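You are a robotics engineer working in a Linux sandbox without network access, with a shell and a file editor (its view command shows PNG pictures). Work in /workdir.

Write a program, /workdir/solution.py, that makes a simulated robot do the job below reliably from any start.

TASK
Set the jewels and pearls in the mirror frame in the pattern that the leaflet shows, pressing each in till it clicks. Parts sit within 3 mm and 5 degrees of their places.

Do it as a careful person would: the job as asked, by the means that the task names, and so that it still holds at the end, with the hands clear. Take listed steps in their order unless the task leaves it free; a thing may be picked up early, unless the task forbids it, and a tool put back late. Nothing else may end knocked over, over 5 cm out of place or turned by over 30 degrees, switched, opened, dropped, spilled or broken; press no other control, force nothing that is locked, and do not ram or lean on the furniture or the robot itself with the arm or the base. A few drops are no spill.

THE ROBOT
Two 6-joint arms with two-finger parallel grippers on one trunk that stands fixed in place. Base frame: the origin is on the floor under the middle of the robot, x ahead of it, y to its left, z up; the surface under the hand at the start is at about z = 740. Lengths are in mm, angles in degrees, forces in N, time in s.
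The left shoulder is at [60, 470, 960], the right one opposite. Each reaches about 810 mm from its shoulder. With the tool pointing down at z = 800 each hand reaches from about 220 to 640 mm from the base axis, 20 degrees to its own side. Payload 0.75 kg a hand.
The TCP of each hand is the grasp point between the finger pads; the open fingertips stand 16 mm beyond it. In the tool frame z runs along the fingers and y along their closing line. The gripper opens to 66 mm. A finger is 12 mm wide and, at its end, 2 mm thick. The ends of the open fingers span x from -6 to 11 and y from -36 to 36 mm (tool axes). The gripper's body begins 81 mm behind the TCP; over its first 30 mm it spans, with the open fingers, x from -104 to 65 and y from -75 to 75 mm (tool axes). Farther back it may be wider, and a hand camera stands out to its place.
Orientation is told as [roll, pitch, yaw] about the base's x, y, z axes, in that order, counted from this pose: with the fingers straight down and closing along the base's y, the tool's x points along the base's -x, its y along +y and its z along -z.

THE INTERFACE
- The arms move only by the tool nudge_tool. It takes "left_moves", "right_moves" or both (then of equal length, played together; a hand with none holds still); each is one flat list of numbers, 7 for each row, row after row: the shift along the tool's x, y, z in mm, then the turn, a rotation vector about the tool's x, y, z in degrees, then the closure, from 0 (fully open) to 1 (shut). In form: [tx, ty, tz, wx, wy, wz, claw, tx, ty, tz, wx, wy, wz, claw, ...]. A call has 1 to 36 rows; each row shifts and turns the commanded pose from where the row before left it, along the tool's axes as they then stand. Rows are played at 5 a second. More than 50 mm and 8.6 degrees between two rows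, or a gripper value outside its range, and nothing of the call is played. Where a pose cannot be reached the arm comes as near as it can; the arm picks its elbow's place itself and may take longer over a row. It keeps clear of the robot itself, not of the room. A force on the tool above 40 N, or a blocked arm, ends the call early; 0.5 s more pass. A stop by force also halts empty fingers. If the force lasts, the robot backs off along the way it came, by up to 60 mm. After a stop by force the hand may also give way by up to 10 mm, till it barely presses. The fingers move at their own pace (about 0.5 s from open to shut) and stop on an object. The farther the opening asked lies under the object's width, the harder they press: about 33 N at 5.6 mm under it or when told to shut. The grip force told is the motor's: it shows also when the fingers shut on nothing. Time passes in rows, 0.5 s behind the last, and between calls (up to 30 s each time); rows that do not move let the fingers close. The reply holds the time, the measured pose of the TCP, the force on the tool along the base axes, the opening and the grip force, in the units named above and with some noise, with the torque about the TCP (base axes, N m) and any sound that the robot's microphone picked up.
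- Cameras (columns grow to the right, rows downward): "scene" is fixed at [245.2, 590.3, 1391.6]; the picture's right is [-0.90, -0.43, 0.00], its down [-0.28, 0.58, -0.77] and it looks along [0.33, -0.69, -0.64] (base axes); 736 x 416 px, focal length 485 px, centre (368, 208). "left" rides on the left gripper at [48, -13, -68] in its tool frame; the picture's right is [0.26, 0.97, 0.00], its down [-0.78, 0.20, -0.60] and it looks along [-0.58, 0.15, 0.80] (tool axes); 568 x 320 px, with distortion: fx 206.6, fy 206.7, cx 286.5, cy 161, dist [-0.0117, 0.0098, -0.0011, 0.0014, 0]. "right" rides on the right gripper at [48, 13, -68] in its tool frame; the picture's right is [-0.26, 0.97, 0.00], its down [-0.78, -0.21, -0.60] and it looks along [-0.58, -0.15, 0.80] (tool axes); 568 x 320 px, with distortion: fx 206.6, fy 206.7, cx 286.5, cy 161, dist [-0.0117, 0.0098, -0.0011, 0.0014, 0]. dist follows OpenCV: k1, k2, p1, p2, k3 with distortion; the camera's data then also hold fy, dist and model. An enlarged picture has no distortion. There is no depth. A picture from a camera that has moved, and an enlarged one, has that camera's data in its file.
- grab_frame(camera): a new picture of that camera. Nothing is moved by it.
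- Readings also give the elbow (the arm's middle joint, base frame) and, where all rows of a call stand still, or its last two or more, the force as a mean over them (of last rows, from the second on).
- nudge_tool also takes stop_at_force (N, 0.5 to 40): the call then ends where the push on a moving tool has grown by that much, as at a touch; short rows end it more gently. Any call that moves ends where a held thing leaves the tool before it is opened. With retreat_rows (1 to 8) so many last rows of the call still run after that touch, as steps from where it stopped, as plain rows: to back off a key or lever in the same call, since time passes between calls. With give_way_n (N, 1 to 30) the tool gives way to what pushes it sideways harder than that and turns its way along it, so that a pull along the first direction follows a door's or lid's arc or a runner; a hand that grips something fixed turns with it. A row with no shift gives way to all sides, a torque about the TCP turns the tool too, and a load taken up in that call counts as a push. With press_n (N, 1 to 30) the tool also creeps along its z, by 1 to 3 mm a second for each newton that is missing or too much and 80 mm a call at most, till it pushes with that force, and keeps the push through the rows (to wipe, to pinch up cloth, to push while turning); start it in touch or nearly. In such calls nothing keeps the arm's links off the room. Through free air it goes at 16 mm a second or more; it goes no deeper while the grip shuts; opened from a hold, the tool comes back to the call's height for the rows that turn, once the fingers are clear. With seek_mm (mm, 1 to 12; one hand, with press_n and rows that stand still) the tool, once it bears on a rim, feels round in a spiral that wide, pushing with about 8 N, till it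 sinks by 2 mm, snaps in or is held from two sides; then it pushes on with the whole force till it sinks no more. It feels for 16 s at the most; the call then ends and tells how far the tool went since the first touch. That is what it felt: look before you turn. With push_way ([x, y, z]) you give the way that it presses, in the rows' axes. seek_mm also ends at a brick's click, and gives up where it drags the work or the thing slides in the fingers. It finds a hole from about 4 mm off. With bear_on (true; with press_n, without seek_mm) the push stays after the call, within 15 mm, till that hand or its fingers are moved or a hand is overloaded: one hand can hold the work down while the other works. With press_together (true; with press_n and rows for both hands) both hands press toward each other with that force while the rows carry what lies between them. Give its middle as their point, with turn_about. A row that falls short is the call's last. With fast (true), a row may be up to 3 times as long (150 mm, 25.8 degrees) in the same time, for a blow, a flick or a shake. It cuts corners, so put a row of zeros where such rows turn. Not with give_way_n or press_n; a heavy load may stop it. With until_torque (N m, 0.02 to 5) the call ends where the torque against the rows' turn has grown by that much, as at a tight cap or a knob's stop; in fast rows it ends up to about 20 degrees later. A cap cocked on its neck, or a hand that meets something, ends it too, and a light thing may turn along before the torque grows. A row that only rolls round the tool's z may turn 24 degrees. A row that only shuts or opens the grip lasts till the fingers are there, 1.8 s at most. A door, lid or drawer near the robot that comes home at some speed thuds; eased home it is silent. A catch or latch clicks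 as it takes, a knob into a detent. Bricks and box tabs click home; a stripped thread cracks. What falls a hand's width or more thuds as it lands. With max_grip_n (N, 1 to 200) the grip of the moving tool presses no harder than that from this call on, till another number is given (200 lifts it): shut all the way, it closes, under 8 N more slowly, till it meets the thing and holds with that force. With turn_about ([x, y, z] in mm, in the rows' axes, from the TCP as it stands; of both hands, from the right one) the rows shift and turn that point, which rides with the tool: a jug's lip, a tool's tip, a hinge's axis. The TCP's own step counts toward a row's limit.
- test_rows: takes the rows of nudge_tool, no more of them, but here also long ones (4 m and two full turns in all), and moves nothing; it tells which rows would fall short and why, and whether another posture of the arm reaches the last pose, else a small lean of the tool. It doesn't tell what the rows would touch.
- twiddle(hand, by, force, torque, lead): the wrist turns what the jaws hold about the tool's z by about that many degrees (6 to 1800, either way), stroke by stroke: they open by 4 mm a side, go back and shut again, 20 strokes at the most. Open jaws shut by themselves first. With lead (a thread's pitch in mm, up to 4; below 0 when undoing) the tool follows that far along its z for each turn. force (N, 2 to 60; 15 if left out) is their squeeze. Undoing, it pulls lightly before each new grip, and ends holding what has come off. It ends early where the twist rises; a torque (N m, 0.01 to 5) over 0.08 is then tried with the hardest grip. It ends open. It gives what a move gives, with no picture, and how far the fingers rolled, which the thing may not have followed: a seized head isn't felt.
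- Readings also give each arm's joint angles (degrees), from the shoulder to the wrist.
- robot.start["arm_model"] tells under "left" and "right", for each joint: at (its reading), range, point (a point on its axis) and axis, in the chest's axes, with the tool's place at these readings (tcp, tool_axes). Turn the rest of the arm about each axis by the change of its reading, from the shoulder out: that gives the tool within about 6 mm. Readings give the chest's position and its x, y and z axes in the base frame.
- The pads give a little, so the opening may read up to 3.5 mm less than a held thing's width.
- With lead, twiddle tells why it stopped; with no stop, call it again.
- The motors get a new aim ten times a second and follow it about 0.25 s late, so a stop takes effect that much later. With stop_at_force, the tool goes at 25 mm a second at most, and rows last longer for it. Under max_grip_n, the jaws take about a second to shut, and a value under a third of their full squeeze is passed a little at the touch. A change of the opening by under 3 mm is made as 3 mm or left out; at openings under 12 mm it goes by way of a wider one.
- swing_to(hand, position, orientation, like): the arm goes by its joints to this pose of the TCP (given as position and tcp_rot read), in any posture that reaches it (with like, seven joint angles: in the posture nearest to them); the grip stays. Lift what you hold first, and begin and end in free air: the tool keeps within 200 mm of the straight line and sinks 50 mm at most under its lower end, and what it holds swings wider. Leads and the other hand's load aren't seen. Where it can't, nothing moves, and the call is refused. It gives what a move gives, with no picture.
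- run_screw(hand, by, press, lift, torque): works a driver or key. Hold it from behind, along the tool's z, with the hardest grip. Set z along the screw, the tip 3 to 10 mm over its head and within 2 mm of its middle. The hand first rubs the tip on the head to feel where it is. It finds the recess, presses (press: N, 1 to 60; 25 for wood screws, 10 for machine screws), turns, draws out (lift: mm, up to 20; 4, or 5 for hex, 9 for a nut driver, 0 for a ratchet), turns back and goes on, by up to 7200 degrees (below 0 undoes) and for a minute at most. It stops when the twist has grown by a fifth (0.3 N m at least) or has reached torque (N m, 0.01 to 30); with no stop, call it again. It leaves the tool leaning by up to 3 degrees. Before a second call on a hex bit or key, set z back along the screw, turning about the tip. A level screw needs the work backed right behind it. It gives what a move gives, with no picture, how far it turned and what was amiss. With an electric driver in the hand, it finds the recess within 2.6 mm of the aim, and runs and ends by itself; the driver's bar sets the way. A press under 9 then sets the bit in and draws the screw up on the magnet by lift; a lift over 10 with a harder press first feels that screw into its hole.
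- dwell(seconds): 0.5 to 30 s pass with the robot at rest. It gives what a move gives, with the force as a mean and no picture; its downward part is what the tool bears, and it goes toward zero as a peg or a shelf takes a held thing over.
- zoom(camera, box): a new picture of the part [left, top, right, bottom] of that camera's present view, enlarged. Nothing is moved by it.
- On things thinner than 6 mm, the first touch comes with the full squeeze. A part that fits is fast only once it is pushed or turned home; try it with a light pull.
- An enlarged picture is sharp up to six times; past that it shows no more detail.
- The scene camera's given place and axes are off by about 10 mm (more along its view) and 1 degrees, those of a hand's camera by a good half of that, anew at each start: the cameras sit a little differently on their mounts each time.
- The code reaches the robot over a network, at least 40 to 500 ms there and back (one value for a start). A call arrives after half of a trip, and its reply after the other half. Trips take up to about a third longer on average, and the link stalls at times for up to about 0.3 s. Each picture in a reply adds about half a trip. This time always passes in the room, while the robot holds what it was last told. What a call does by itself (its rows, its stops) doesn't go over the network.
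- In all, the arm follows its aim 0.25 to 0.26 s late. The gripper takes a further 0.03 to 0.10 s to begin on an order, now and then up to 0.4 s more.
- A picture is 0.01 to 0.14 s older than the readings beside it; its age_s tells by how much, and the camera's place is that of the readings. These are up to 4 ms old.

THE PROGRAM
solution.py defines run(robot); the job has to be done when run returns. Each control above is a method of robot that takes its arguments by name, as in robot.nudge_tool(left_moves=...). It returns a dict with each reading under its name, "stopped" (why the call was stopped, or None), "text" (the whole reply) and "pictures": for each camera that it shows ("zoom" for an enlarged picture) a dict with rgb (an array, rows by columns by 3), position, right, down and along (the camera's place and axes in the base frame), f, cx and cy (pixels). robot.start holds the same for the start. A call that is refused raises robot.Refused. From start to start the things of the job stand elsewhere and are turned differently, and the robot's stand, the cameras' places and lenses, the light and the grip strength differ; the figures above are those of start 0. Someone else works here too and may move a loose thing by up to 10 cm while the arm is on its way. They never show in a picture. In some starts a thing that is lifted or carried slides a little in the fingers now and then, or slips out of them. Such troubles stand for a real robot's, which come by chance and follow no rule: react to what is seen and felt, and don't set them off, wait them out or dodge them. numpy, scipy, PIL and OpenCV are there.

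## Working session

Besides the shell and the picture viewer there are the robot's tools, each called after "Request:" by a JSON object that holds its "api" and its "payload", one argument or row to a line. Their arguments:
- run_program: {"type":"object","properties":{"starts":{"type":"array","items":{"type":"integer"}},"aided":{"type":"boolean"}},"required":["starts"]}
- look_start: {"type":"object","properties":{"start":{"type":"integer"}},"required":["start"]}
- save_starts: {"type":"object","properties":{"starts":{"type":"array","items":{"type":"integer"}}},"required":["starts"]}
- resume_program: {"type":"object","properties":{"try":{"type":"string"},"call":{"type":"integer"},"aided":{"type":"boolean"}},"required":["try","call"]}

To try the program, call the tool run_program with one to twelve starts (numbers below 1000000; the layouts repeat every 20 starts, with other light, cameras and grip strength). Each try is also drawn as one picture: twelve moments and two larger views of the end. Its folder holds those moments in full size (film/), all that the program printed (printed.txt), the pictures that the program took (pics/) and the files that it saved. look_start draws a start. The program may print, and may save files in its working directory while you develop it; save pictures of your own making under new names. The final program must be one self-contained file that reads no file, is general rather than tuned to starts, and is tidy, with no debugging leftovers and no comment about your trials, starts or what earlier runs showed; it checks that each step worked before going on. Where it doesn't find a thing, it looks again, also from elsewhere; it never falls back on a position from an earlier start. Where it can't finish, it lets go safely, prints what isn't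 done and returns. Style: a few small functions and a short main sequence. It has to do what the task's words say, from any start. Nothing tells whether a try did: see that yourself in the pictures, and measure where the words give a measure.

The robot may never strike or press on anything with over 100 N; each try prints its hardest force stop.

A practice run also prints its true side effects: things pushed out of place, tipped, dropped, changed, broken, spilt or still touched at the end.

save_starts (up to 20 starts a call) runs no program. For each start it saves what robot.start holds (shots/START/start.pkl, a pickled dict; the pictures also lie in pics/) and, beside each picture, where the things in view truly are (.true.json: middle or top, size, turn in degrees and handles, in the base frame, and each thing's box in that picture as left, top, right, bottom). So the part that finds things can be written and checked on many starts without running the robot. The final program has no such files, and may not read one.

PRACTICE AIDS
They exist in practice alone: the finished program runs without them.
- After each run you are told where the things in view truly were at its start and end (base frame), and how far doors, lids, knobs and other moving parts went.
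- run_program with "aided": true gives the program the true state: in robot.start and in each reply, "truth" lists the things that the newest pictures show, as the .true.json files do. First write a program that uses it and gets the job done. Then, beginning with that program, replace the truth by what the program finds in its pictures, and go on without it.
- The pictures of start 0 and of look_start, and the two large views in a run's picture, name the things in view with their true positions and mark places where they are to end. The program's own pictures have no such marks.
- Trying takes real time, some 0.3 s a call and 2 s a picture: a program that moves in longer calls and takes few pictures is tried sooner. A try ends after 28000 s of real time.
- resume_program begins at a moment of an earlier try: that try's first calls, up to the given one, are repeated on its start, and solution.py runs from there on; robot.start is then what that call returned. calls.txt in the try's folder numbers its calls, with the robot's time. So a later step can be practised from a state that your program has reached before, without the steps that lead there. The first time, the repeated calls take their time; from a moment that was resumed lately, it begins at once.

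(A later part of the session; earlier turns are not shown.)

```bash
cd /workdir && cat dev/p1.py
```

```text
"""Sets the jewels and pearls in the mirror frame in the pattern that the leaflet shows.

The scene camera reads the leaflet and finds the frame and the loose jewels. The frame is drawn
within easy reach; each jewel is taken, aimed and pressed under the eye of a hand camera till it
snaps; then the frame is pushed back. Poses are 4 x 4 matrices in the base frame; a step is a
shift (mm) followed by a rotation vector (degrees).
"""
import itertools
import re
from collections import Counter, namedtuple
from contextlib import suppress

import cv2
import numpy as np
from numpy.linalg import inv, norm
from scipy.ndimage import gaussian_filter1d, maximum_filter1d
from scipy.optimize import linear_sum_assignment
from scipy.spatial.transform import Rotation

# The kit. The frame's origin is its middle, level with the rims; its x points to the crest.
STEPS = ("purple", "pearl", "pink", "blue")
SQUARE = ("purple",)
SOCKETS = [s for s in itertools.product(range(-2, 3), repeat=2) if 2 in np.abs(s)]
PITCH, HALF_FRAME, RIM_HEIGHT, SEAT_DEPTH = 40.0, 100.0, 14.0, 3.5
ROUND_RIM, SQUARE_RIM, HALF_RIM = 14.65, 14.1, 1.0
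HUES = {"pink": 26, "purple": 57, "blue": 152}  # directions in the plane of log(R/G), log(B/G)
YAWS = {"purple": (0, 22, -22, 45), "pearl": (0,), "pink": (0, 15), "blue": (0, 15)}  # worth trying in a fit

# The robot.
TIP = np.array([7.5, 0, 16])  # the fingertips' corner that is lowest when the tool leans out
DOWN = np.diag([-1.0, 1, -1])
UP = np.array([0.0, 0, 1])
TABLE = 740.0
SAG = 22.0  # by how much the tool may hang under its command
CREEP = 1.0  # by how much it creeps outward as it touches down
STIFFNESS = np.array([1100, 5500, 5000, 500, 800, 300])  # of the joints, N mm for each degree
FRICTION = np.array([0.1, 0.85, 0.5, 0.15, 0.15, 0.15])  # degrees by which each joint trails
OFFSETS = (0.7, 0.7, 0.7, 2.5, 2.5, 2.5, 0.5, 0.5, 0.5, 2, 2, 2, 0.6, 0.6, 0.6)  # see Arm.predict

# The way of working.
WORK_SPOT = np.array([489.0, 2])  # with its middle here, every socket of the frame is within reach
TILTS = np.arange(0, 48, 2)  # how far the tool may lean out
FRAME_TILT = 36  # beyond this its camera could touch the jewels in the frame
GRIP_HEIGHT = 6.5  # of the fingertips over a jewel's foot
CARRY_HEIGHT = 30.0  # of the fingertips over the rims
OPEN, WIDE, LOOSE = 66.0, 46.0, 33.0  # openings: the full one, to go round a jewel, to let it go
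HOOK_PLAY = 9.0  # of shut fingertips in a socket
NEAR_ENOUGH = 30.0  # for the frame to count as being where it should be
TOO_FAR = 500.0  # the cost of a move that can't be made

Jewel = namedtuple("Jewel", "kind pose")
Fit = namedtuple("Fit", "support pose step information")
Stance = namedtuple("Stance", "cost azimuth tilt")
Move = namedtuple("Move", "cost arm jewel socket")
Contact = namedtuple("Contact", "command z")


class Stuck(Exception):
    """The job can't go on."""


# ---------------------------------------------------------------- geometry

def pose(rotation=np.eye(3), position=(0, 0, 0)):
    T = np.eye(4)
    T[:3, :3], T[:3, 3] = rotation, position
    return T


def turn(vector):
    return Rotation.from_rotvec(vector, degrees=True).as_matrix()


def upright(position, yaw=0.0):
    return pose(turn(UP * yaw), position)


def heading(vector):
    return np.degrees(np.arctan2(vector[1], vector[0]))


def lean(T):
    return np.degrees(np.arccos(np.clip(T[2, 2], -1, 1)))


def gap(A, B):
    return norm(A[:2, 3] - B[:2, 3])


def same(a, b, within=28):
    return a.kind == b.kind and gap(a.pose, b.pose) < within


def apply(T, points):
    return np.asarray(points, float) @ T[:3, :3].T + T[:3, 3]


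def unit(v):
    return v / norm(v, axis=-1, keepdims=True)


def shifted(T, shift):
    return pose(T[:3, :3], T[:3, 3] + shift)


def stepped(T, step, pivot):
    R = turn(step[3:])
    return pose(R, pivot - R @ pivot + step[:3]) @ T


def nudged(tool, step):
    return stepped(tool, step, apply(tool, TIP))


def difference(A, B, point):
    """The step that takes pose B to pose A, at a point that rides with them."""
    rotation = Rotation.from_matrix(A[:3, :3] @ B[:3, :3].T).as_rotvec(degrees=True)
    return np.r_[apply(A, point) - apply(B, point), rotation]


def spread(*deviations):
    return np.diag(np.square(deviations))


def ring(radius, z, count, phase=0):
    a = np.radians(phase + np.arange(count) * 360 / count)
    return np.stack([radius * np.cos(a), radius * np.sin(a), np.full(count, z)], -1)


def jewel_shape(kind):
    """Corner points of a jewel that stands on the origin."""
    if kind in SQUARE:
        return np.array([[sx * a * half, sy * b * half, z]
                         for half, z in ((11.5, 0), (11.5, 12.5), (9.3, 16.2), (6, 19))
                         for a, b in ((1, 0.852), (0.852, 1)) for sx in (-1, 1) for sy in (-1, 1)])
    if kind == "pearl":
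        dome = [ring(12 * np.cos(a) ** 1.21, 11.7 + 9.3 * np.sin(a) ** 1.21, 36)
                for a in np.radians(np.arange(0, 90, 9))]
        return np.vstack([ring(12, 0, 36)] + dome)
    return np.vstack([ring(12.1, 0, 12), ring(12.1, 12.1, 12), ring(9.5, 16.6, 12, 15), ring(5.7, 19, 12)])


def rim_shape():
    """Points along the middle of the sockets' rims, and their outward directions."""
    points, normals, around = [], [], ring(1, 0, 36)
    for i, j in SOCKETS:
        centre = np.array([i, j, 0]) * PITCH
        if abs(i) == abs(j):
            for n, along in itertools.product(around[::9], np.linspace(-11, 11, 9)):
                points.append(centre + SQUARE_RIM * n + along * np.cross(n, UP))
                normals.append(n)
        else:
            points += list(centre + ROUND_RIM * around)
            normals += list(around)
    return np.array(points), np.array(normals)


def finger_shape(sign, opening, backs, thick=0.17):
    """Corner points of a finger in the tool frame, at these distances behind its end."""
    return np.array([[2.5 + a * (5.6 + 0.3 * b), sign * (opening / 2 + y), 16.6 - b]
                     for b in backs for a in (-1, 1) for y in (-0.6, 1.9 + thick * b)])


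SHAPES = {kind: jewel_shape(kind) for kind in STEPS}
RIMS = rim_shape()


# ---------------------------------------------------------------- pictures

def camera_pose(picture):
    u, _, v = np.linalg.svd(np.array([picture["right"], picture["down"], picture["along"]], float).T)
    return pose(u @ v, picture["position"])


class View:
    """A picture with its camera's pose and a mask of what is not hidden in it."""

    def __init__(self, picture, T=None):
        self.rgb = cv2.GaussianBlur(picture["rgb"].astype(np.float32), (0, 0), 0.8)
        self.raw = picture["rgb"]  #D
        self.f, self.centre = picture["f"], np.array([picture["cx"], picture["cy"]]) - 0.5
        self.T = camera_pose(picture) if T is None else T
        self.eye = self.T[:3, 3]
        self.free = np.ones(self.rgb.shape[:2], np.float32)

    def project(self, points):
        c = apply(inv(self.T), points)
        return self.centre + self.f * c[..., :2] / np.maximum(c[..., 2:], 1e-3)

    def sample(self, points):
        """The colours seen at a 2-d array of points, and whether each is in plain view."""
        uv = np.clip(self.project(points), -1e4, 1e4).astype(np.float32)
        rgb, free = (cv2.remap(image, uv[..., 0], uv[..., 1], cv2.INTER_LINEAR) for image in (self.rgb, self.free))
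        return rgb, free > 0.99

    def faces(self, place):
        """Whether the camera looks down on the place steeply enough to tell where it is."""
        return norm(place[:2] - self.eye[:2]) < 2.7 * (self.eye[2] - place[2])

    def shows(self, place):
        """Whether a jewel standing there would be in plain view."""
        return self.faces(place) and self.sample(place + np.array([ring(14, 0, 8), ring(14, 20, 8)]))[1].all()

    def hide(self, points):
        points = points[apply(inv(self.T), points)[:, 2] > 5]
        if len(points) > 2:
            cv2.fillConvexPoly(self.free, cv2.convexHull(np.round(self.project(points)).astype(np.int32)), 0)

    def from_above(self, z, cell):
        """The reachable part of the plane at height z as a map: its points, colours and mask."""
        x, y = np.mgrid[250:800:cell, -550:550:cell]
        points = np.stack([x, y, np.full_like(x, z)], -1)
        rgb, free = self.sample(points)
        return points, balanced(rgb, rgb[free]), free


def chroma(rgb):
    log = np.log(rgb + 12)
    return log[..., [0, 2]] - log[..., 1:2]


def balanced(rgb, surroundings):
    """Takes out the colour cast, given surroundings that are mostly grey."""
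    cast = np.clip(np.median(chroma(surroundings.reshape(-1, 3)), axis=0), -0.25, 0.25)
    return (rgb + 12) * np.exp([-cast[0], 0, -cast[1]]).astype(np.float32) - 11


def likeness(rgb, kind, strict=3.0):
    """How much each colour looks like gold, like white or like a coloured jewel, from 0 to 1."""
    c = chroma(rgb)
    if kind == "gold":
        return np.clip((-c[..., 1] - 0.22) / 0.2, 0, 1)
    if kind == "pearl":
        return np.clip((0.3 - norm(c, axis=-1)) / 0.1, 0, 1)
    along, across = np.moveaxis(c @ turn(UP * HUES[kind])[:2, :2], -1, 0)
    return np.clip((along - strict * abs(across) - 0.05) / 0.2, 0, 1)


def disc(size):
    return cv2.getStructuringElement(cv2.MORPH_ELLIPSE, (size, size))


def blobs(mask, least, most):
    """Middles (column, row) and boxes' sizes of the patches with an area in this range."""
    _, _, stats, middles = cv2.connectedComponentsWithStats(mask.astype(np.uint8))
    keep = [k for k in range(1, len(stats)) if least <= stats[k, 4] <= most]
    return middles[keep], stats[keep, 2:4]


def find_frame(view, z):
    """The rough pose of the frame: the best match of a gold border with a crest, or None."""
    cell = 2.5
    points, rgb, free = view.from_above(z, cell)
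    gold = ((likeness(rgb, "gold") - 0.4) * free).astype(np.float32)
    grid = np.stack(np.mgrid[-165:165.1:cell, -165:165.1:cell], -1)
    best = (0.2, None)
    for yaw in range(0, 360, 4):
        x, y = np.moveaxis(grid @ turn(UP * yaw)[:2, :2], -1, 0)
        out = np.maximum(abs(x), abs(y))
        plate = (out > 60) & (out < HALF_FRAME) | (x > HALF_FRAME) & (np.hypot(x - 88, y) < 42)
        template = np.where(plate, 1.0, -1.0 * ((out > HALF_FRAME) & (out < 132)))
        match = cv2.filter2D(gold, -1, template / plate.sum(), borderType=cv2.BORDER_CONSTANT)
        if match.max() > best[0]:
            best = (match.max(), upright(points.reshape(-1, 3)[match.argmax()], yaw))
    note("   find_frame", best[0])  #D
    return best[1]


def find_jewels(view, z):
    """Kinds and rough places of the jewel-sized patches on the plane at height z."""
    points, rgb, free = view.from_above(z + 11, 1.0)
    light = np.clip(rgb.mean(-1), 0, 255).astype(np.uint8)
    found = []
    for kind in STEPS:
        mask = (likeness(rgb, kind) > 0.5) & free
        if kind == "pearl":
            mask &= light > 1.35 * cv2.morphologyEx(light, cv2.MORPH_OPEN, disc(37)) + 10
        mask = cv2.morphologyEx(mask.astype(np.uint8), cv2.MORPH_CLOSE, disc(3))
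        for (column, row), size in zip(*blobs(cv2.morphologyEx(mask, cv2.MORPH_OPEN, disc(11)), 200, 1400)):
            around = np.round(ring(size.max() / 2 + 9, 0, 24)[:, :2] + [row, column]).astype(int)
            around = light[tuple(np.clip(around, 0, np.array(light.shape) - 1).T)]
            alone = np.percentile(around, 90) < 0.7 * light[int(row), int(column)]
            if size.min() > 14 and size.max() < 70 and (alone or kind != "pearl"):
                found.append((kind, points[0, 0] + [row, column, -11]))
    return found


def colourful_spots(view):
    """The picture's places (column, row) where gold and all the jewels' colours lie close together."""
    rgb = balanced(view.rgb, view.rgb[view.rgb.mean(-1) > np.percentile(view.rgb.mean(-1), 85)])
    mix = np.prod([cv2.GaussianBlur(likeness(rgb, kind, 1.0), (0, 0), 10) for kind in ("gold", *HUES)], 0)
    mix *= cv2.GaussianBlur(rgb.mean(-1), (0, 0), 20) ** 6
    rows, columns = np.nonzero((mix == cv2.dilate(mix, disc(41))) & (mix > 0))
    return np.stack([columns, rows], -1)[np.argsort(-mix[rows, columns])[:3]]


def read_pattern(view):
    """Finds the leaflet's drawing of the full frame by its purple corners: {socket: kind}, or None."""
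    rgb = balanced(view.rgb, view.rgb[view.rgb.mean(-1) > np.percentile(view.rgb.mean(-1), 70)])
    maps = {kind: cv2.blur(likeness(rgb, kind), (3, 3)) for kind in STEPS + ("gold",)}
    corners = blobs(maps["purple"] > 0.5, 8, 2500)[0]
    best = (0.0, None)
    for a, b, d in itertools.permutations(corners, 3):
        (bx, by), (dx, dy) = b - a, d - a
        sides = sorted([np.hypot(bx, by), np.hypot(dx, dy)])
        if sides[1] > 2.5 * sides[0] or bx * dy - by * dx < 0.5 * sides[0] * sides[1]:
            continue
        gaps = norm(corners - (b + d - a), axis=1)
        if gaps.min() < 0.25 * sides[0]:
            H = cv2.getPerspectiveTransform(np.float32([[2, 2], [2, -2], [-2, -2], [-2, 2]]),
                                            np.float32([a, b, corners[gaps.argmin()], d]))
            best = max(best, rate_drawing(maps, H), key=lambda rated: rated[0])
    note("   pattern", best[0])  #D
    return best[1]


def rate_drawing(maps, H):
    """How well the grid H covers a full frame with its crest ahead, and the pattern that it shows."""
    def at(kind, spots):
        uv = cv2.perspectiveTransform(np.float32([spots]), H)
        return cv2.remap(maps[kind], uv[..., 0], uv[..., 1], cv2.INTER_LINEAR)[0]

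    votes = np.array([at(kind, SOCKETS) for kind in STEPS])
    beyond = np.array([[x, y] for x in (2.65, 2.8, 2.95) for y in (-0.4, 0, 0.4)])
    crest = [at("gold", beyond @ turn(UP * yaw)[:2, :2]).mean() for yaw in (0, 90, 180, 270)]
    border = at("gold", [[s * 2.35, t] for s in (-1, 1) for t in (-1.5, -0.5, 0.5, 1.5)]).mean()
    if votes.max(0).min() < 0.4 or border < 0.4 or crest[0] < max(crest[1:]) + 0.15:
        return 0.0, None
    return votes.max(0).mean() + border + crest[0], {s: STEPS[k] for s, k in zip(SOCKETS, votes.argmax(0))}


def find_mount(view, opening):
    """The camera's true pose in the tool frame, from the open fingertips against a light ground."""
    x, y = np.mgrid[30:-10:-0.1, -55:55:0.1]
    rgb, free = view.sample(np.stack([x, y, np.full_like(x, TIP[2])], -1))
    grey = rgb.mean(-1)
    dark = free & (grey < 0.55 * np.median(grey[free & (abs(y) < 15)]))
    corners, offsets = [], np.arange(-9.5, 10) / 10
    for sign in (-1, 1):
        count, labels, stats, _ = cv2.connectedComponentsWithStats((dark & (y * sign > 12)).astype(np.uint8))
        if count < 2:
            return None
        inward = np.where(labels == 1 + stats[1:, 4].argmax(), x - 0.5 * sign * y, -np.inf)
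        i, j = np.unravel_index(inward.argmax(), x.shape)
        if not 10 <= i < len(x) - 60 or abs(y[i, j]) > 50:
            return None
        across = np.diff(grey[i + 10:i + 60, j - 10:j + 11].mean(0)) ** 2
        along = np.diff(grey[i - 10:i + 11, j + sign * 8 - 2:j + sign * 8 + 3].mean(1)) ** 2
        corners.append([x[i, j] - along @ offsets / along.sum(), y[i, j] + across @ offsets / across.sum(), TIP[2]])
    a, b = np.array(corners) - view.eye
    twist, scale = 90 - heading(b - a), opening / norm(b - a)
    if abs(twist) > 5 or abs(scale - 1) > 0.2:
        return None
    return pose(turn(UP * twist) @ view.T[:3, :3], TIP - turn(UP * twist) @ (a + b) / 2 * scale)


# ---------------------------------------------------------------- fitting shapes to edges

def align(scores, offsets, J, noise, cov, centre, blur, tries):
    """The step that lays model points on their edges.

    scores[p, k] tells how much of an edge lies offsets[k] from point p; J turns a step into the
    points' offsets; centre and cov describe the step's prior. Several first guesses are refined
    from coarse to fine. Gives the best step, the trust in each point and the information gained.
    """
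    prior, rows, cell = inv(cov), np.arange(len(J)), offsets[1] - offsets[0]
    steps = np.random.default_rng(0).standard_normal((tries, 6)) @ np.linalg.cholesky(cov).T + centre
    steps[0] = 0
    JJ = (J[:, :, None] * J[:, None]).reshape(len(J), 36)
    for width in np.geomspace(blur, cell, 6):
        kernel = np.exp(-0.5 * ((offsets[:, None] - offsets) / width) ** 2)
        mass = scores @ kernel
        mean, trust = (scores * offsets) @ kernel / (mass + 1e-9), mass / (mass + 0.6)
        trust[:, [0, -1]] = 0
        for _ in range(4):
            at = np.clip(np.round((steps @ J.T - offsets[0]) / cell).astype(int), 0, len(offsets) - 1)
            weight = trust[rows, at] / (width ** 2 + noise ** 2) / 3
            H = (weight @ JJ).reshape(-1, 6, 6) + prior
            steps = np.linalg.solve(H, ((weight * mean[rows, at]) @ J + prior @ centre)[..., None])[..., 0]
    best = (trust[rows, at].sum(1) - 0.5 * ((steps - centre) @ prior * (steps - centre)).sum(1)).argmax()
    return steps[best], trust[rows, at[best]], H[best] - prior


def refine(edges, guess, pivot, cov, rounds, total):
    """Improves a step from the guess in rounds of (reach, blur, tries); edges(pose, reach) scores the picture."""
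    for reach, blur, tries in rounds:
        points, normals, noise, offsets, scores = edges(stepped(guess, total, pivot), reach)
        if len(points) < 15:
            return Fit(0.0, guess, 0 * total, None)
        J = np.hstack([normals, np.radians(np.cross(points - pivot - total[:3], normals))])
        step, trust, information = align(scores, offsets, J, noise, cov, -total, blur, tries)
        total = total + step
    support = trust.sum() / max(len(trust), 28) - 0.015 * np.log1p(total @ inv(cov) @ total)
    return Fit(support, stepped(guess, total, pivot), total, information)


def fit(edges, guess, pivot, cov, rounds, scatter, count):
    """The best of many refinements: from the guess, from steps scattered round it, and from near the best."""
    jumps = np.random.default_rng(0).standard_normal((count, 6)) @ np.linalg.cholesky(cov + scatter).T
    best = refine(edges, guess, pivot, cov, rounds, np.zeros(6))
    for k, jump in enumerate(jumps):
        first = jump if k < count / 2 else best.step + 0.35 * jump
        best = max(best, refine(edges, guess, pivot, cov, rounds, first), key=lambda f: f.support)
    return best


def profiles(view, points, normals, tangents, offsets, width):
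    """Colours along a line through each point, and where these lines are in plain view."""
    lines = points[:, None] + offsets[:, None] * normals[:, None]
    samples = [view.sample(lines + side * tangents[:, None]) for side in (0, -width, width)]
    return np.mean([rgb for rgb, _ in samples], 0), samples[0][1]


def ahead(profile, cells):
    return np.roll(profile, -cells, 1)


def rim_edges(view, frame, reach):
    """Scores for a silver band between gold across each visible piece of the rims."""
    points, normals = apply(frame, RIMS[0]), RIMS[1] @ frame[:3, :3].T
    tangents = np.cross(normals, frame[:3, 2])
    uv = view.project(points)
    a, b = unit(view.project(points + 0.1 * tangents) - uv + 1e-9), view.project(points + 0.1 * normals) - uv
    sharpness = 10 * np.abs(a[:, 0] * b[:, 1] - a[:, 1] * b[:, 0])
    keep = (sharpness > 0.7) & view.sample(points[None])[1][0]
    points, normals, tangents, sharpness = points[keep], normals[keep], tangents[keep], sharpness[keep]
    if not keep.any():
        return points, None, None, None, None
    cell = 0.2
    offsets, half = np.arange(-reach - 2, reach + 2 + cell / 2, cell), round(HALF_RIM / cell)
    rgb, free = profiles(view, points, normals, tangents, offsets, 0.5)
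    log = np.log(gaussian_filter1d(rgb, 0.7, axis=1) + 15)
    gold = log[..., 0] - log[..., 2]
    more_gold, lighter = np.gradient(gold, cell, axis=1), np.gradient(log[..., 1], cell, axis=1)

    def peaks(slope):
        strength = (slope * np.hypot(0.5, 1.5 / sharpness)[:, None] / 0.12) ** 2
        return strength / (1 + strength) * (slope / (maximum_filter1d(slope, 7, axis=1) + 1e-6)) ** 3

    outer = ahead(peaks(np.hypot(2 * np.maximum(more_gold, 0), 0.5 * lighter)), half)
    inner = ahead(peaks(np.hypot(2 * np.maximum(-more_gold, 0), 0.7 * lighter)), -half)
    silver = np.clip((np.maximum(ahead(gold, 2 * half), ahead(gold, -2 * half)) - gold + 0.05) / 0.25, 0, 1)
    scores = silver * (0.25 * outer + 0.15 * inner + 0.6 * outer * inner) * (free & ahead(free, 2 * half))
    sight, within = unit(np.cross(points - view.eye, tangents)), abs(offsets) <= reach
    return points, sight / (sight * normals).sum(1)[:, None], 0.4 / sharpness, offsets[within], scores[:, within]


def fit_frame(view, guess, pivot, cov):
    rounds = ((9, 1.2, 60), (4, 1, 15), (2.5, 0.8, 1), (2.5, 0.4, 1))
    return fit(lambda T, reach: rim_edges(view, T, reach), guess, pivot, cov, rounds, spread(6, 6, 4, 1, 1, 1.5), 40)


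def glare(view, frame):
    """The share of the visible rims that lie where the light turns the gold white."""
    rgb, free = view.sample(apply(frame, RIMS[0][:, None] + np.array([[-4], [-2.5], [2.5]]) * RIMS[1][:, None]))
    return (np.median(rgb.min(-1), axis=1)[free[:, 1]] > 190).sum() / (free[:, 1].sum() + 1)


def outline(view, corners):
    """Points spread evenly along the silhouette of a convex body, and their outward directions."""
    hull = corners[cv2.convexHull(view.project(corners).astype(np.float32), returnPoints=False)[:, 0]]
    hull = np.vstack([hull, hull[:1]])
    way = np.r_[0, np.cumsum(norm(np.diff(view.project(hull), axis=0), axis=1))]
    marks = (np.arange(90) + 0.5) / 90 * way[-1]
    points = np.stack([np.interp(marks, way, hull[:, k]) for k in range(3)], -1)
    normals = unit(np.cross(points - view.eye, np.diff(hull, axis=0)[np.searchsorted(way, marks) - 1]))
    return points, normals * np.sign((normals * (points - corners.mean(0))).sum(1))[:, None]


def jewel_edges(view, kind, T, reach):
    """Scores for the border between a jewel of this kind and its background, all round it."""
    points, normals = outline(view, apply(T, SHAPES[kind]))
    keep = view.sample(points[None])[1][0]
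    points, normals = points[keep], normals[keep]
    if not keep.any():
        return points, None, None, None, None
    cell, pixel = 0.1, norm(points.mean(0) - view.eye) / view.f
    offsets = np.arange(-reach - 1, reach + 1 + cell / 2, cell)
    k = int(np.clip(np.hypot(0.25, 2.5 * pixel) / cell, 3, 10))
    rgb, free = profiles(view, points, normals, unit(np.cross(normals, points - view.eye)), offsets, 0.3)
    rgb = gaussian_filter1d(rgb, 1, axis=1)
    slope = np.gradient(np.log(rgb + 15), axis=1) * k
    jump = norm(slope - np.median([ahead(slope, -k), ahead(slope, k), 0 * slope], axis=0), axis=-1)
    edge = jump ** 2 / (jump ** 2 + 0.06 ** 2) * (jump / (maximum_filter1d(jump, 2 * k + 1, axis=1) + 1e-6)) ** 6
    if kind == "pearl":
        light, gold = np.log(rgb.mean(-1) + 12), chroma(rgb) @ [1, -1]
        contrast = np.maximum(ahead(light, -2 * k) - ahead(light, k), ahead(gold, k) - ahead(gold, -k))
        calm = 1 / (1 + (norm(ahead(slope, k + 1), axis=-1) / 0.06) ** 2)
        fitting = np.clip(0.4 + 3 * contrast, 0.3, 1) * (0.15 + 0.85 * calm)
    else:
        like = likeness(rgb, kind, 1.3)
        fitting = (0.1 + 0.9 * ahead(like, -k)) * (1 - 0.9 * ahead(like, k + 2))
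    scores, within = edge * fitting * (ahead(free, k) & ahead(free, -k)), abs(offsets) <= reach
    return points, normals, np.full(len(points), 0.3 * pixel), offsets[within], scores[:, within]


def fit_jewel(view, kind, guess, cov, yaws=(0,)):
    reach = np.clip(1 + 2.2 * np.sqrt(cov[0, 0]), 3, 10)
    rounds = ((reach, min(reach / 3, 2), 50), (1.5, 0.5, 1), (1, 0.25, 1), (1, 0.15, 1))
    fits = [fit(lambda T, r: jewel_edges(view, kind, T, r), guess @ upright((0, 0, 0), yaw),
                apply(guess, 9 * UP), cov, rounds, spread(2, 2, 2, 1, 1, 1), 12) for yaw in yaws]
    return max(fits, key=lambda f: f.support)
```

```bash
cd /workdir && sed -n 1,430p dev/p2.py
```

```text
# ---------------------------------------------------------------- an arm

def tool_pose(tip, azimuth, tilt):
    """The tool with its fingertips at a point, leaning out by tilt toward the azimuth."""
    R = turn(UP * azimuth) @ turn([0, -tilt, 0]) @ DOWN
    return pose(R, np.asarray(tip, float) - R @ TIP)


def pinch_pose(base, stance, height=GRIP_HEIGHT):
    """The tool with the ends of its fingers centred on the axis of a pose, this high along it."""
    back = (5 - 3.5 * min(1, stance.tilt / 20)) * np.cos(np.radians(stance.tilt))
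    local = stance.azimuth - heading(base[:, 0])
    return base @ tool_pose(turn(UP * local) @ [-back, 0, height], local, stance.tilt)


def setting_pose(kind, held, goal, stance):
    """The tool's pose, near the stance's azimuth, that stands the held jewel on the goal."""
    spin = stance.azimuth - heading((goal @ inv(held))[:, 1]) + 90
    spin = 90 * round(spin / 90) if kind in SQUARE else spin
    return goal @ upright((0, 0, 0), spin) @ inv(held)


def zoom(robot, camera, middle, half):
    """An enlarged picture round a place (column, row), half high to each side."""
    size = np.array(robot.start["pictures"][camera]["rgb"].shape[1::-1])
    half = size / 2 * np.clip(2 * half / size[1], 1 / 6, 1)
    middle = np.clip(middle, half, size - half)
    box = np.round([*(middle - half), *(middle + half)]).astype(int).tolist()
    return robot.zoom(camera=camera, box=box)["pictures"]["zoom"]


class Belief:
    """The sockets that have clicked, and a Kalman filter for the frame's pose and the arms' offsets."""

    def __init__(self):
        self.x, self.P = np.zeros(34), spread(20, 20, 6, 3, *OFFSETS, *OFFSETS)
        self.x[2] = TABLE + RIM_HEIGHT + 7
        self.snapped, self.pops = set(), []

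    @property
    def clicked(self):
        return self.snapped.difference(*self.pops)

    @property
    def frame(self):
        return upright(self.x[:3], self.x[3])

    def socket(self, socket, frame=None):
        return (self.frame if frame is None else frame) @ upright((*np.multiply(socket, PITCH), 0))

    def place_frame(self, T):
        self.x[[0, 1, 3]] = T[0, 3], T[1, 3], heading(T[:, 0])

    def doubt_frame(self, mm, degrees):
        self.P[:4, :4] += spread(mm, mm, 0, degrees)

    def learn(self, H, surprise, noise):
        """Takes in a sight of the frame. A great surprise means that it has moved, or else wrong offsets."""
        def unlikely():
            return surprise @ inv(H @ self.P @ H.T + noise) @ surprise > 25

        if unlikely():
            self.doubt_frame(norm(surprise[:2]) / 2, abs(surprise[5]) / 2)
        if unlikely():
            self.P[4:, 4:] += 0.2 * spread(*OFFSETS, *OFFSETS) * H[:, 4:].any(0)
        gain = self.P @ H.T @ inv(H @ self.P @ H.T + noise)
        self.x, self.P = self.x + gain @ surprise, self.P - gain @ H @ self.P
        self.P[4:, 4:] += 0.001 * spread(*OFFSETS, *OFFSETS)

    def hear(self, sounds, tip):
        """A snap is the jewel at the fingertips going home; a pop is one of the nearest coming out again."""
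        for sound in re.findall("snap|pop", sounds):
            nearest = sorted(SOCKETS, key=lambda s: gap(self.socket(s), upright(tip)))
            if sound == "snap":
                self.forget(nearest[0])
                self.snapped.add(nearest[0])
            elif self.snapped:
                self.pops.append([s for s in nearest if s in self.snapped][:3])

    def forget(self, socket):
        """Drops what was heard from a socket: its snap, and one of the pops that it may have made."""
        self.snapped.discard(socket)
        for pop in [pop for pop in self.pops if socket in pop][:1]:
            self.pops.remove(pop)


class Arm:
    """One arm with its hand camera. Goals are true poses; the soft joints' lag is made up for."""

    def __init__(self, robot, side, belief):
        self.robot, self.side, self.belief = robot, side, belief
        self.sign, self.slot = (1, slice(4, 19)) if side == "left" else (-1, slice(19, 34))
        model, self.joints = robot.start["arm_model"][side], [0, 1, 3, 4, 5, 6]
        self.home = np.array(model["at"])[self.joints]
        self.pivots = np.array(model["point"])[self.joints] + robot.start["chest position"]
        self.axes = unit(np.array(model["axis"])[self.joints])
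        self.shoulder, elbow, wrist = self.pivots[[1, 2, 4]]
        self.upper, self.fore = norm(elbow - self.shoulder), norm(wrist - elbow)
        self.hand = norm(np.add(model["tcp"], robot.start["chest position"]) - wrist)
        self.lowest = np.degrees(np.arcsin(unit(elbow - self.shoulder)[2])) + self.home[1] - model["range"][1][1]
        self.update(robot.start)
        self.command, self.opening, self.camera = self.read, OPEN, robot.start["pictures"][side]
        self.mount = inv(self.read) @ camera_pose(self.camera)

    def update(self, reply):
        rotation = Rotation.from_euler("xyz", reply[f"{self.side}_tcp_rot"], degrees=True).as_matrix()
        self.read = pose(rotation @ DOWN, reply[f"{self.side}_position"])
        self.angles = np.array(reply[f"{self.side}_joint angles"])[self.joints]
        self.width, self.load = reply[f"{self.side}_grip_width"], reply[f"{self.side}_force"][2]
        self.belief.hear(str(reply.get("heard")), self.tip)

    def chain(self, angles):
        """How the tool has moved from its home, and the steps that a degree of each joint gives."""
        T, pivots, axes = np.eye(4), [], []
        for pivot, axis, angle in zip(self.pivots, self.axes, angles - self.home):
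            pivots.append(apply(T, pivot))
            axes.append(T[:3, :3] @ axis)
            T = T @ stepped(np.eye(4), np.r_[0, 0, 0, axis * angle], pivot)
        return T, np.hstack([np.radians(np.cross(axes, apply(self.read, TIP) - pivots)), axes]).T

    def predict(self):
        """The tool's true pose, its change with each offset, and the play that no offset explains.

        The offsets: one for each joint, a sag of the three pitching joints, a shift and a turn.
        """
        x, (T, J) = self.belief.x[self.slot], self.chain(self.angles)
        bend = np.eye(6, 9)
        bend[[1, 2, 4], [6, 7, 8]] = J[2, [1, 2, 4]] / [10, 6, 2]
        true = self.chain(self.angles + bend @ x[:9])[0] @ inv(T) @ self.read
        true = stepped(true, np.r_[x[9:12], true[:3, :3] @ x[12:]], apply(true, TIP))
        H = np.hstack([J @ bend, np.eye(6)])
        H[3:, 12:] = true[:3, :3]
        return true, H, J @ spread(0.1, 0.1, 0.1, 0.3, 0.3, 0.3) @ J.T + spread(0.4, 0.4, 0.4, 0.2, 0.2, 0.2)

    @property
    def true(self):
        return self.predict()[0]

    @property
    def tip(self):
        return apply(self.true, TIP)

    @property
    def holding(self):
        return self.opening == 0 and self.width > 12

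    @property
    def nod(self):
        """The step by which the shoulder alone lifts the fingertips a millimetre."""
        step = self.chain(self.angles)[1][:, 1]
        return step / step[2]

    def miss(self, T):
        """The step by which the tool would pass T if the shoulder alone lowered it, and its height over T."""
        step = difference(T, self.true, TIP)
        return step - step[2] * self.nod, -step[2]

    def outward(self, T):
        return unit((T[:3, 3] - self.shoulder) * [1, 1, 0])

    def slack(self, T):
        """How much farther the wrist could reach than it has to for T."""
        return self.upper + self.fore - norm(apply(T, -self.hand * UP) - self.shoulder)

    def posture(self, T):
        """For a pose, the degrees that the shoulder has to spare and by which the wrist is bent down."""
        wrist = apply(T, -self.hand * UP) - self.shoulder
        reach = min(norm(wrist), self.upper + self.fore - 1)
        rise = np.arcsin(wrist[2] / reach) + np.arccos(
            (self.upper ** 2 + reach ** 2 - self.fore ** 2) / (2 * self.upper * reach))
        forearm = unit(wrist - self.upper * (np.cos(rise) * unit(wrist * [1, 1, 0]) + np.sin(rise) * UP))
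        down = T[2, 2] < forearm[2] * (forearm @ T[:3, 2]) - 0.03
        return np.degrees(rise) - self.lowest, np.degrees(np.arccos(forearm @ T[:3, 2])) * down

    def strain(self, T):
        """0 for an easy pose; it grows near the end of the reach and where the wrist gets straight."""
        spare, bend = self.posture(T)
        if self.slack(T) < 20 or spare < 5 or bend < 16:
            return np.inf
        return 2 * max(0, 8 - spare) + 0.5 * max(0, 30 - bend)

    def route(self, goal, pace):
        """The path to a command. Where the wrist would get straight on the way, the tool is stood up."""
        step = difference(goal, self.command, TIP)
        worst = min((nudged(self.command, k / 10 * step) for k in range(1, 10)), key=lambda T: self.posture(T)[1])
        via = tool_pose(apply(worst, TIP), heading(worst[:, 1]) - 90, max(0, lean(worst @ pose(DOWN)) - 30))
        return [(via, pace)] * int(self.posture(worst)[1] < 12) + [(goal, pace)]

    def play(self, path, rest=0):
        """Moves the command through (pose, mm a row) pairs; True if nothing stopped the arm."""
        rows, claw = [], 1 - self.opening / OPEN
        for goal, pace in path:
            step = difference(goal, self.command, (0, 0, 0))
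            count = int(np.ceil(max(1, norm(step[:3]) / pace, norm(step[3:]) / 7)))
            for _ in range(count):
                R = self.command[:3, :3]
                rows.append([*(step[:3] / count) @ R, *(step[3:] / count) @ R, claw])
                self.command = stepped(self.command, step / count, self.command[:3, 3])
        rows += [[0, 0, 0, 0, 0, 0, claw]] * rest
        for first in range(0, len(rows), 36):
            reply = self.robot.nudge_tool(**{f"{self.side}_moves": np.ravel(rows[first:first + 36]).tolist()})
            self.update(reply)
            trace(self, reply)  #D
            if reply["stopped"] or "out of reach" in reply["text"]:
                self.command = self.read
                return False
        return True

    def grip(self, opening):
        self.opening = opening
        self.play([], rest=3)

    def rise(self, z):
        for _ in range(4):
            if self.tip[2] < z:
                self.play([(nudged(self.command, (z + 10 - self.tip[2]) * self.nod), 14)])

    def lower(self, z):
        for _ in range(4):
            if self.tip[2] > z + 1.5:
                self.play([(nudged(self.command, min(-1.5, 0.8 * (z - self.tip[2])) * self.nod), 3)])

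    def travel(self, T, height, pace=35):
        """Goes up to the height, across to over T, and stays there."""
        above = shifted(T, max(0, height + 4 - apply(T, TIP)[2]) * UP)
        above = shifted(above, np.clip(self.slack(above) - 25, 0, SAG) * UP)
        self.rise(height)
        start, held = self.command, self.holding
        for attempt in range(4):
            if attempt == 2:
                self.play([(start, pace)])
                self.swing_home()
            goal = nudged(self.read, difference(above, self.true, TIP))
            if self.play(self.route(goal, pace)) or held != self.holding:
                return
            self.rise(height)
        raise Stuck(f"the {self.side} arm can't get to {apply(T, TIP).round()}")

    def swing_home(self):
        """Takes the arm by its joints out of a posture in which straight moves fail."""
        start = [self.robot.start[f"{self.side}_{name}"] for name in ("position", "tcp_rot", "joint angles")]
        with suppress(self.robot.Refused):
            self.update(self.robot.swing_to(hand=self.side, position=start[0], orientation=start[1], like=start[2]))
            self.command = self.read

    def settle(self, T, height, tolerance, tries=5):
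        """Comes to rest this high over T, from the same side each time so that the joints' friction repeats."""
        out = self.outward(T)
        for gain in (1, 0.8, 0.5, 0.4, 0.4)[:tries]:
            goal = nudged(self.command, gain * (difference(T, self.true, TIP) + height * self.nod))
            start = nudged(goal, np.r_[22 * UP - 5 * out + 4 * np.cross(UP, out), goal[:3, :3] @ [1, 0, 1]])
            if not self.play([*self.route(start, 25), (shifted(goal, 8 * UP), 8), (goal, 4)], rest=1):
                return
            aside, over = self.miss(T)
            if norm(aside[:2]) < tolerance and norm(aside[3:]) < 1.5 and -2.5 < over - height < 5:
                return

    def touch(self, z):
        """Goes down till the tool bears on something near height z."""
        command, top, nod = self.command, self.tip[2], self.nod
        for down in np.arange(2.5, top - z + 10, 2.5):
            if not self.play([(nudged(command, -down * nod), 3)]):
                return Contact(self.command, self.tip[2])
            if down - (top - self.tip[2]) > (3 if self.tip[2] < z + 2.5 else 7):
                break
        return Contact(nudged(command, (self.tip[2] - top) * nod), self.tip[2])

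    def loaded(self, T, force, way=-UP):
        """The command for a tool that came down on T to go on along way and to exert this force.

        Each joint is asked for its share of the force, and for its friction where it turns back.
        """
        home, J = self.chain(self.angles)
        before, after = (np.sign(np.linalg.solve(J, np.r_[v, 0, 0, 0])) for v in (-UP, way))
        extra = np.degrees(force @ J[:3]) / STIFFNESS + FRICTION * (after - before)
        return self.chain(self.angles + extra)[0] @ inv(home) @ T

    def push(self, contact, force):
        """Bears down on what was touched, following it as it sinks; True unless stopped.

        A stretched arm draws inward as it presses, so the push asked of it leans out with the reach.
        """
        sunk = shifted(contact.command, min(0, self.tip[2] - contact.z) * UP)
        reach = (self.tip - self.shoulder) * [1, 1, 0]
        way = np.interp(norm(reach), (540, 700), (0, 0.48)) * unit(reach) - UP
        return self.play([(self.loaded(sunk, force * way), 6)], rest=2)

    def shove(self, contact, shift, down):
        """Drags what the fingertips are hooked in, with just the force it takes; gives how far they took it."""
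        start, moved, force = self.tip, np.zeros(3), 3
        for _ in range(30):
            rest = shift - moved
            if rest @ unit(shift) < 2.5 or force > 25:
                break
            way = unit(rest)
            goal = shifted(contact.command, moved + min(norm(rest), 7) * way)
            went = self.play([(self.loaded(goal, force * way - down * UP, way), 8)])
            step = (self.tip - start) * [1, 1, 0] - moved
            if not went or norm(step) > 20:
                break
            moved = moved + step
            force, down = force + 1.5 * (norm(step) < 3), min(down + 1.5 * (self.tip[2] > start[2] + 1), 12)
        self.play([(shifted(contact.command, (self.tip - start) * [1, 1, 0]), 10)])
        return moved

    def look(self, centre=None, radius=None):
        """A picture of the whole view, or of the surroundings of a point, with the fingers masked."""
        true, size = self.true, np.array(self.camera["rgb"].shape[1::-1])
        middle, half = size / 2, size[1] / 2
        if centre is not None:
            middle = View(self.camera, true @ self.mount).project(centre)
            half = self.camera["f"] * radius / max(apply(inv(true @ self.mount), centre)[2], 30)
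        view = View(zoom(self.robot, self.side, middle, half), true @ self.mount)
        view.tool = true  #D
        for sign in (-1, 1):
            view.hide(apply(true, finger_shape(sign, self.width, range(0, 80, 6))))
            view.hide(apply(true, finger_shape(sign, self.width, range(46, 80, 6), 0.42)))
        return view

    def park(self, x=265, height=65, azimuth=-40):
        self.travel(tool_pose((x, self.sign * 330, TABLE + height), self.sign * azimuth, 0), TABLE + min(height, 60))

    def calibrate(self):
        """Measures where the camera truly sits on the hand. Shadows can mislead, so two views have to agree."""
        found = []
        for place in ((240, 60, 30), (250, 60, -70), (265, 35, -40), (260, 45, -10), (290, 55, -40), (240, 80, 10)):
            self.park(*place)
            view = self.look(apply(self.true, (2, 0, TIP[2])), 36)
            view.free[:], view.T, view.eye = 1, self.mount, self.mount[:3, 3]
            mount = find_mount(view, self.width)
            note("mount", mount if mount is None else mount[:3, 3])  #D
            if mount is not None:
                if any(norm((mount - other)[:3, 3]) < 0.5 for other in found):
                    self.mount = mount
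                    return self.park()
                found.append(mount)
        raise Stuck(f"the {self.side} camera doesn't make out its fingertips")


# ---------------------------------------------------------------- the job

class Job:
    def __init__(self, robot):
        self.robot, self.belief = robot, Belief()
        self.arms = [Arm(robot, side, self.belief) for side in ("left", "right")]
        self.active, self.scene_error, self.home, self.origin = None, np.zeros(3), None, None
        self.pattern, self.filled, self.loose, self.misses, self.vacated = {}, set(), [], [], []

    @property
    def ground(self):
        return self.belief.x[2] - RIM_HEIGHT

    @property
    def safe(self):
        return self.belief.x[2] + CARRY_HEIGHT

    def seated(self, socket):
        return Jewel(self.pattern[socket], shifted(self.belief.socket(socket), -SEAT_DEPTH * UP))

    def empty(self, kind):
        return [s for s in SOCKETS if self.pattern[s] == kind and s not in self.filled]

    def on_frame(self, place, margin=0):
        return abs(apply(inv(self.belief.frame), place)[:2]).max() < HALF_FRAME + margin

    def use(self, arm):
        """Gets the other arm out of the way."""
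        if self.active not in (None, arm):
            self.active.park()
        self.active = arm

    # ---- looking

    def scene(self, centre=None, radius=None):
        """The scene camera's picture, or an enlarged part of it round a point."""
        T = shifted(camera_pose(self.robot.start["pictures"]["scene"]), self.scene_error)
        if centre is None:
            return View(self.robot.grab_frame(camera="scene")["pictures"]["scene"], T)
        whole = View(self.robot.start["pictures"]["scene"], T)
        return View(zoom(self.robot, "scene", whole.project(centre), whole.f * radius / norm(centre - whole.eye)), T)

    def lookouts(self, spots=(None,)):
        """Wide views of the work: the scene camera's of these spots, then each hand's from high up."""
        self.use(None)
        for spot in spots:
            yield self.scene(spot, 210)
        for (x, y, azimuth, tilt), arm in itertools.product(((530, 230, -15, 4), (480, 90, -25, 16)), self.arms):
            self.use(arm)
            arm.opening = OPEN
            arm.travel(tool_pose((x, arm.sign * y, TABLE + 150), arm.sign * azimuth, tilt), self.safe)
            yield arm.look()

    def read_leaflet(self):
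        for view in self.lookouts():
            for spot in colourful_spots(view):
                pattern = read_pattern(View(zoom(self.robot, self.active.side if self.active else "scene", spot, 65)))
                if pattern:
                    self.pattern = pattern
                    note("pattern", [pattern[s] for s in SOCKETS])  #D
                    return
        raise Stuck("the leaflet's pattern can't be read")

    def locate_frame(self):
        for view in self.lookouts():
            frame = find_frame(view, self.belief.x[2] - SEAT_DEPTH)
            if frame is not None:
                self.belief.place_frame(frame)
                self.belief.doubt_frame(8, 3)
                return
        raise Stuck("the frame can't be found")

    def see_frame(self, arm, view, guess=None):
        """Fits the rims in a hand's view and learns from it: the frame as it lies by the hand, or None."""
        true, sensitivity, play = arm.predict()
        tip, frame, H = apply(true, TIP), self.belief.frame, np.zeros((6, 34))
        H[:3, :3], H[:, arm.slot] = np.eye(3), -sensitivity
        H[:, 3] = np.r_[np.radians(np.cross(UP, tip - frame[:3, 3])), UP]
        for socket in self.filled:
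            shape = SHAPES[self.pattern[socket]] * [1.04, 1.04, 1] - 0.7 * SEAT_DEPTH * UP
            view.hide(apply(self.belief.socket(socket, guess), shape))
        cov = 2 * (H @ self.belief.P @ H.T + play) + spread(1.5, 1.5, 1, 0.4, 0.4, 0.4)
        found = fit_frame(view, frame if guess is None else guess, tip, cov)
        if found.support < 0.48:
            freer = fit_frame(view, found.pose, tip, spread(6, 6, 6, 4, 4, 4))
            found = freer if freer.support > found.support + 0.03 else found
        surprise = difference(found.pose, frame, apply(inv(frame), tip))
        note("   frame", surprise, "glare", float(glare(view, found.pose)), found.support, picture(view, found.pose))  #D
        if found.support < np.interp(glare(view, found.pose), (0, 0.25), (0.36, 0.3)):
```

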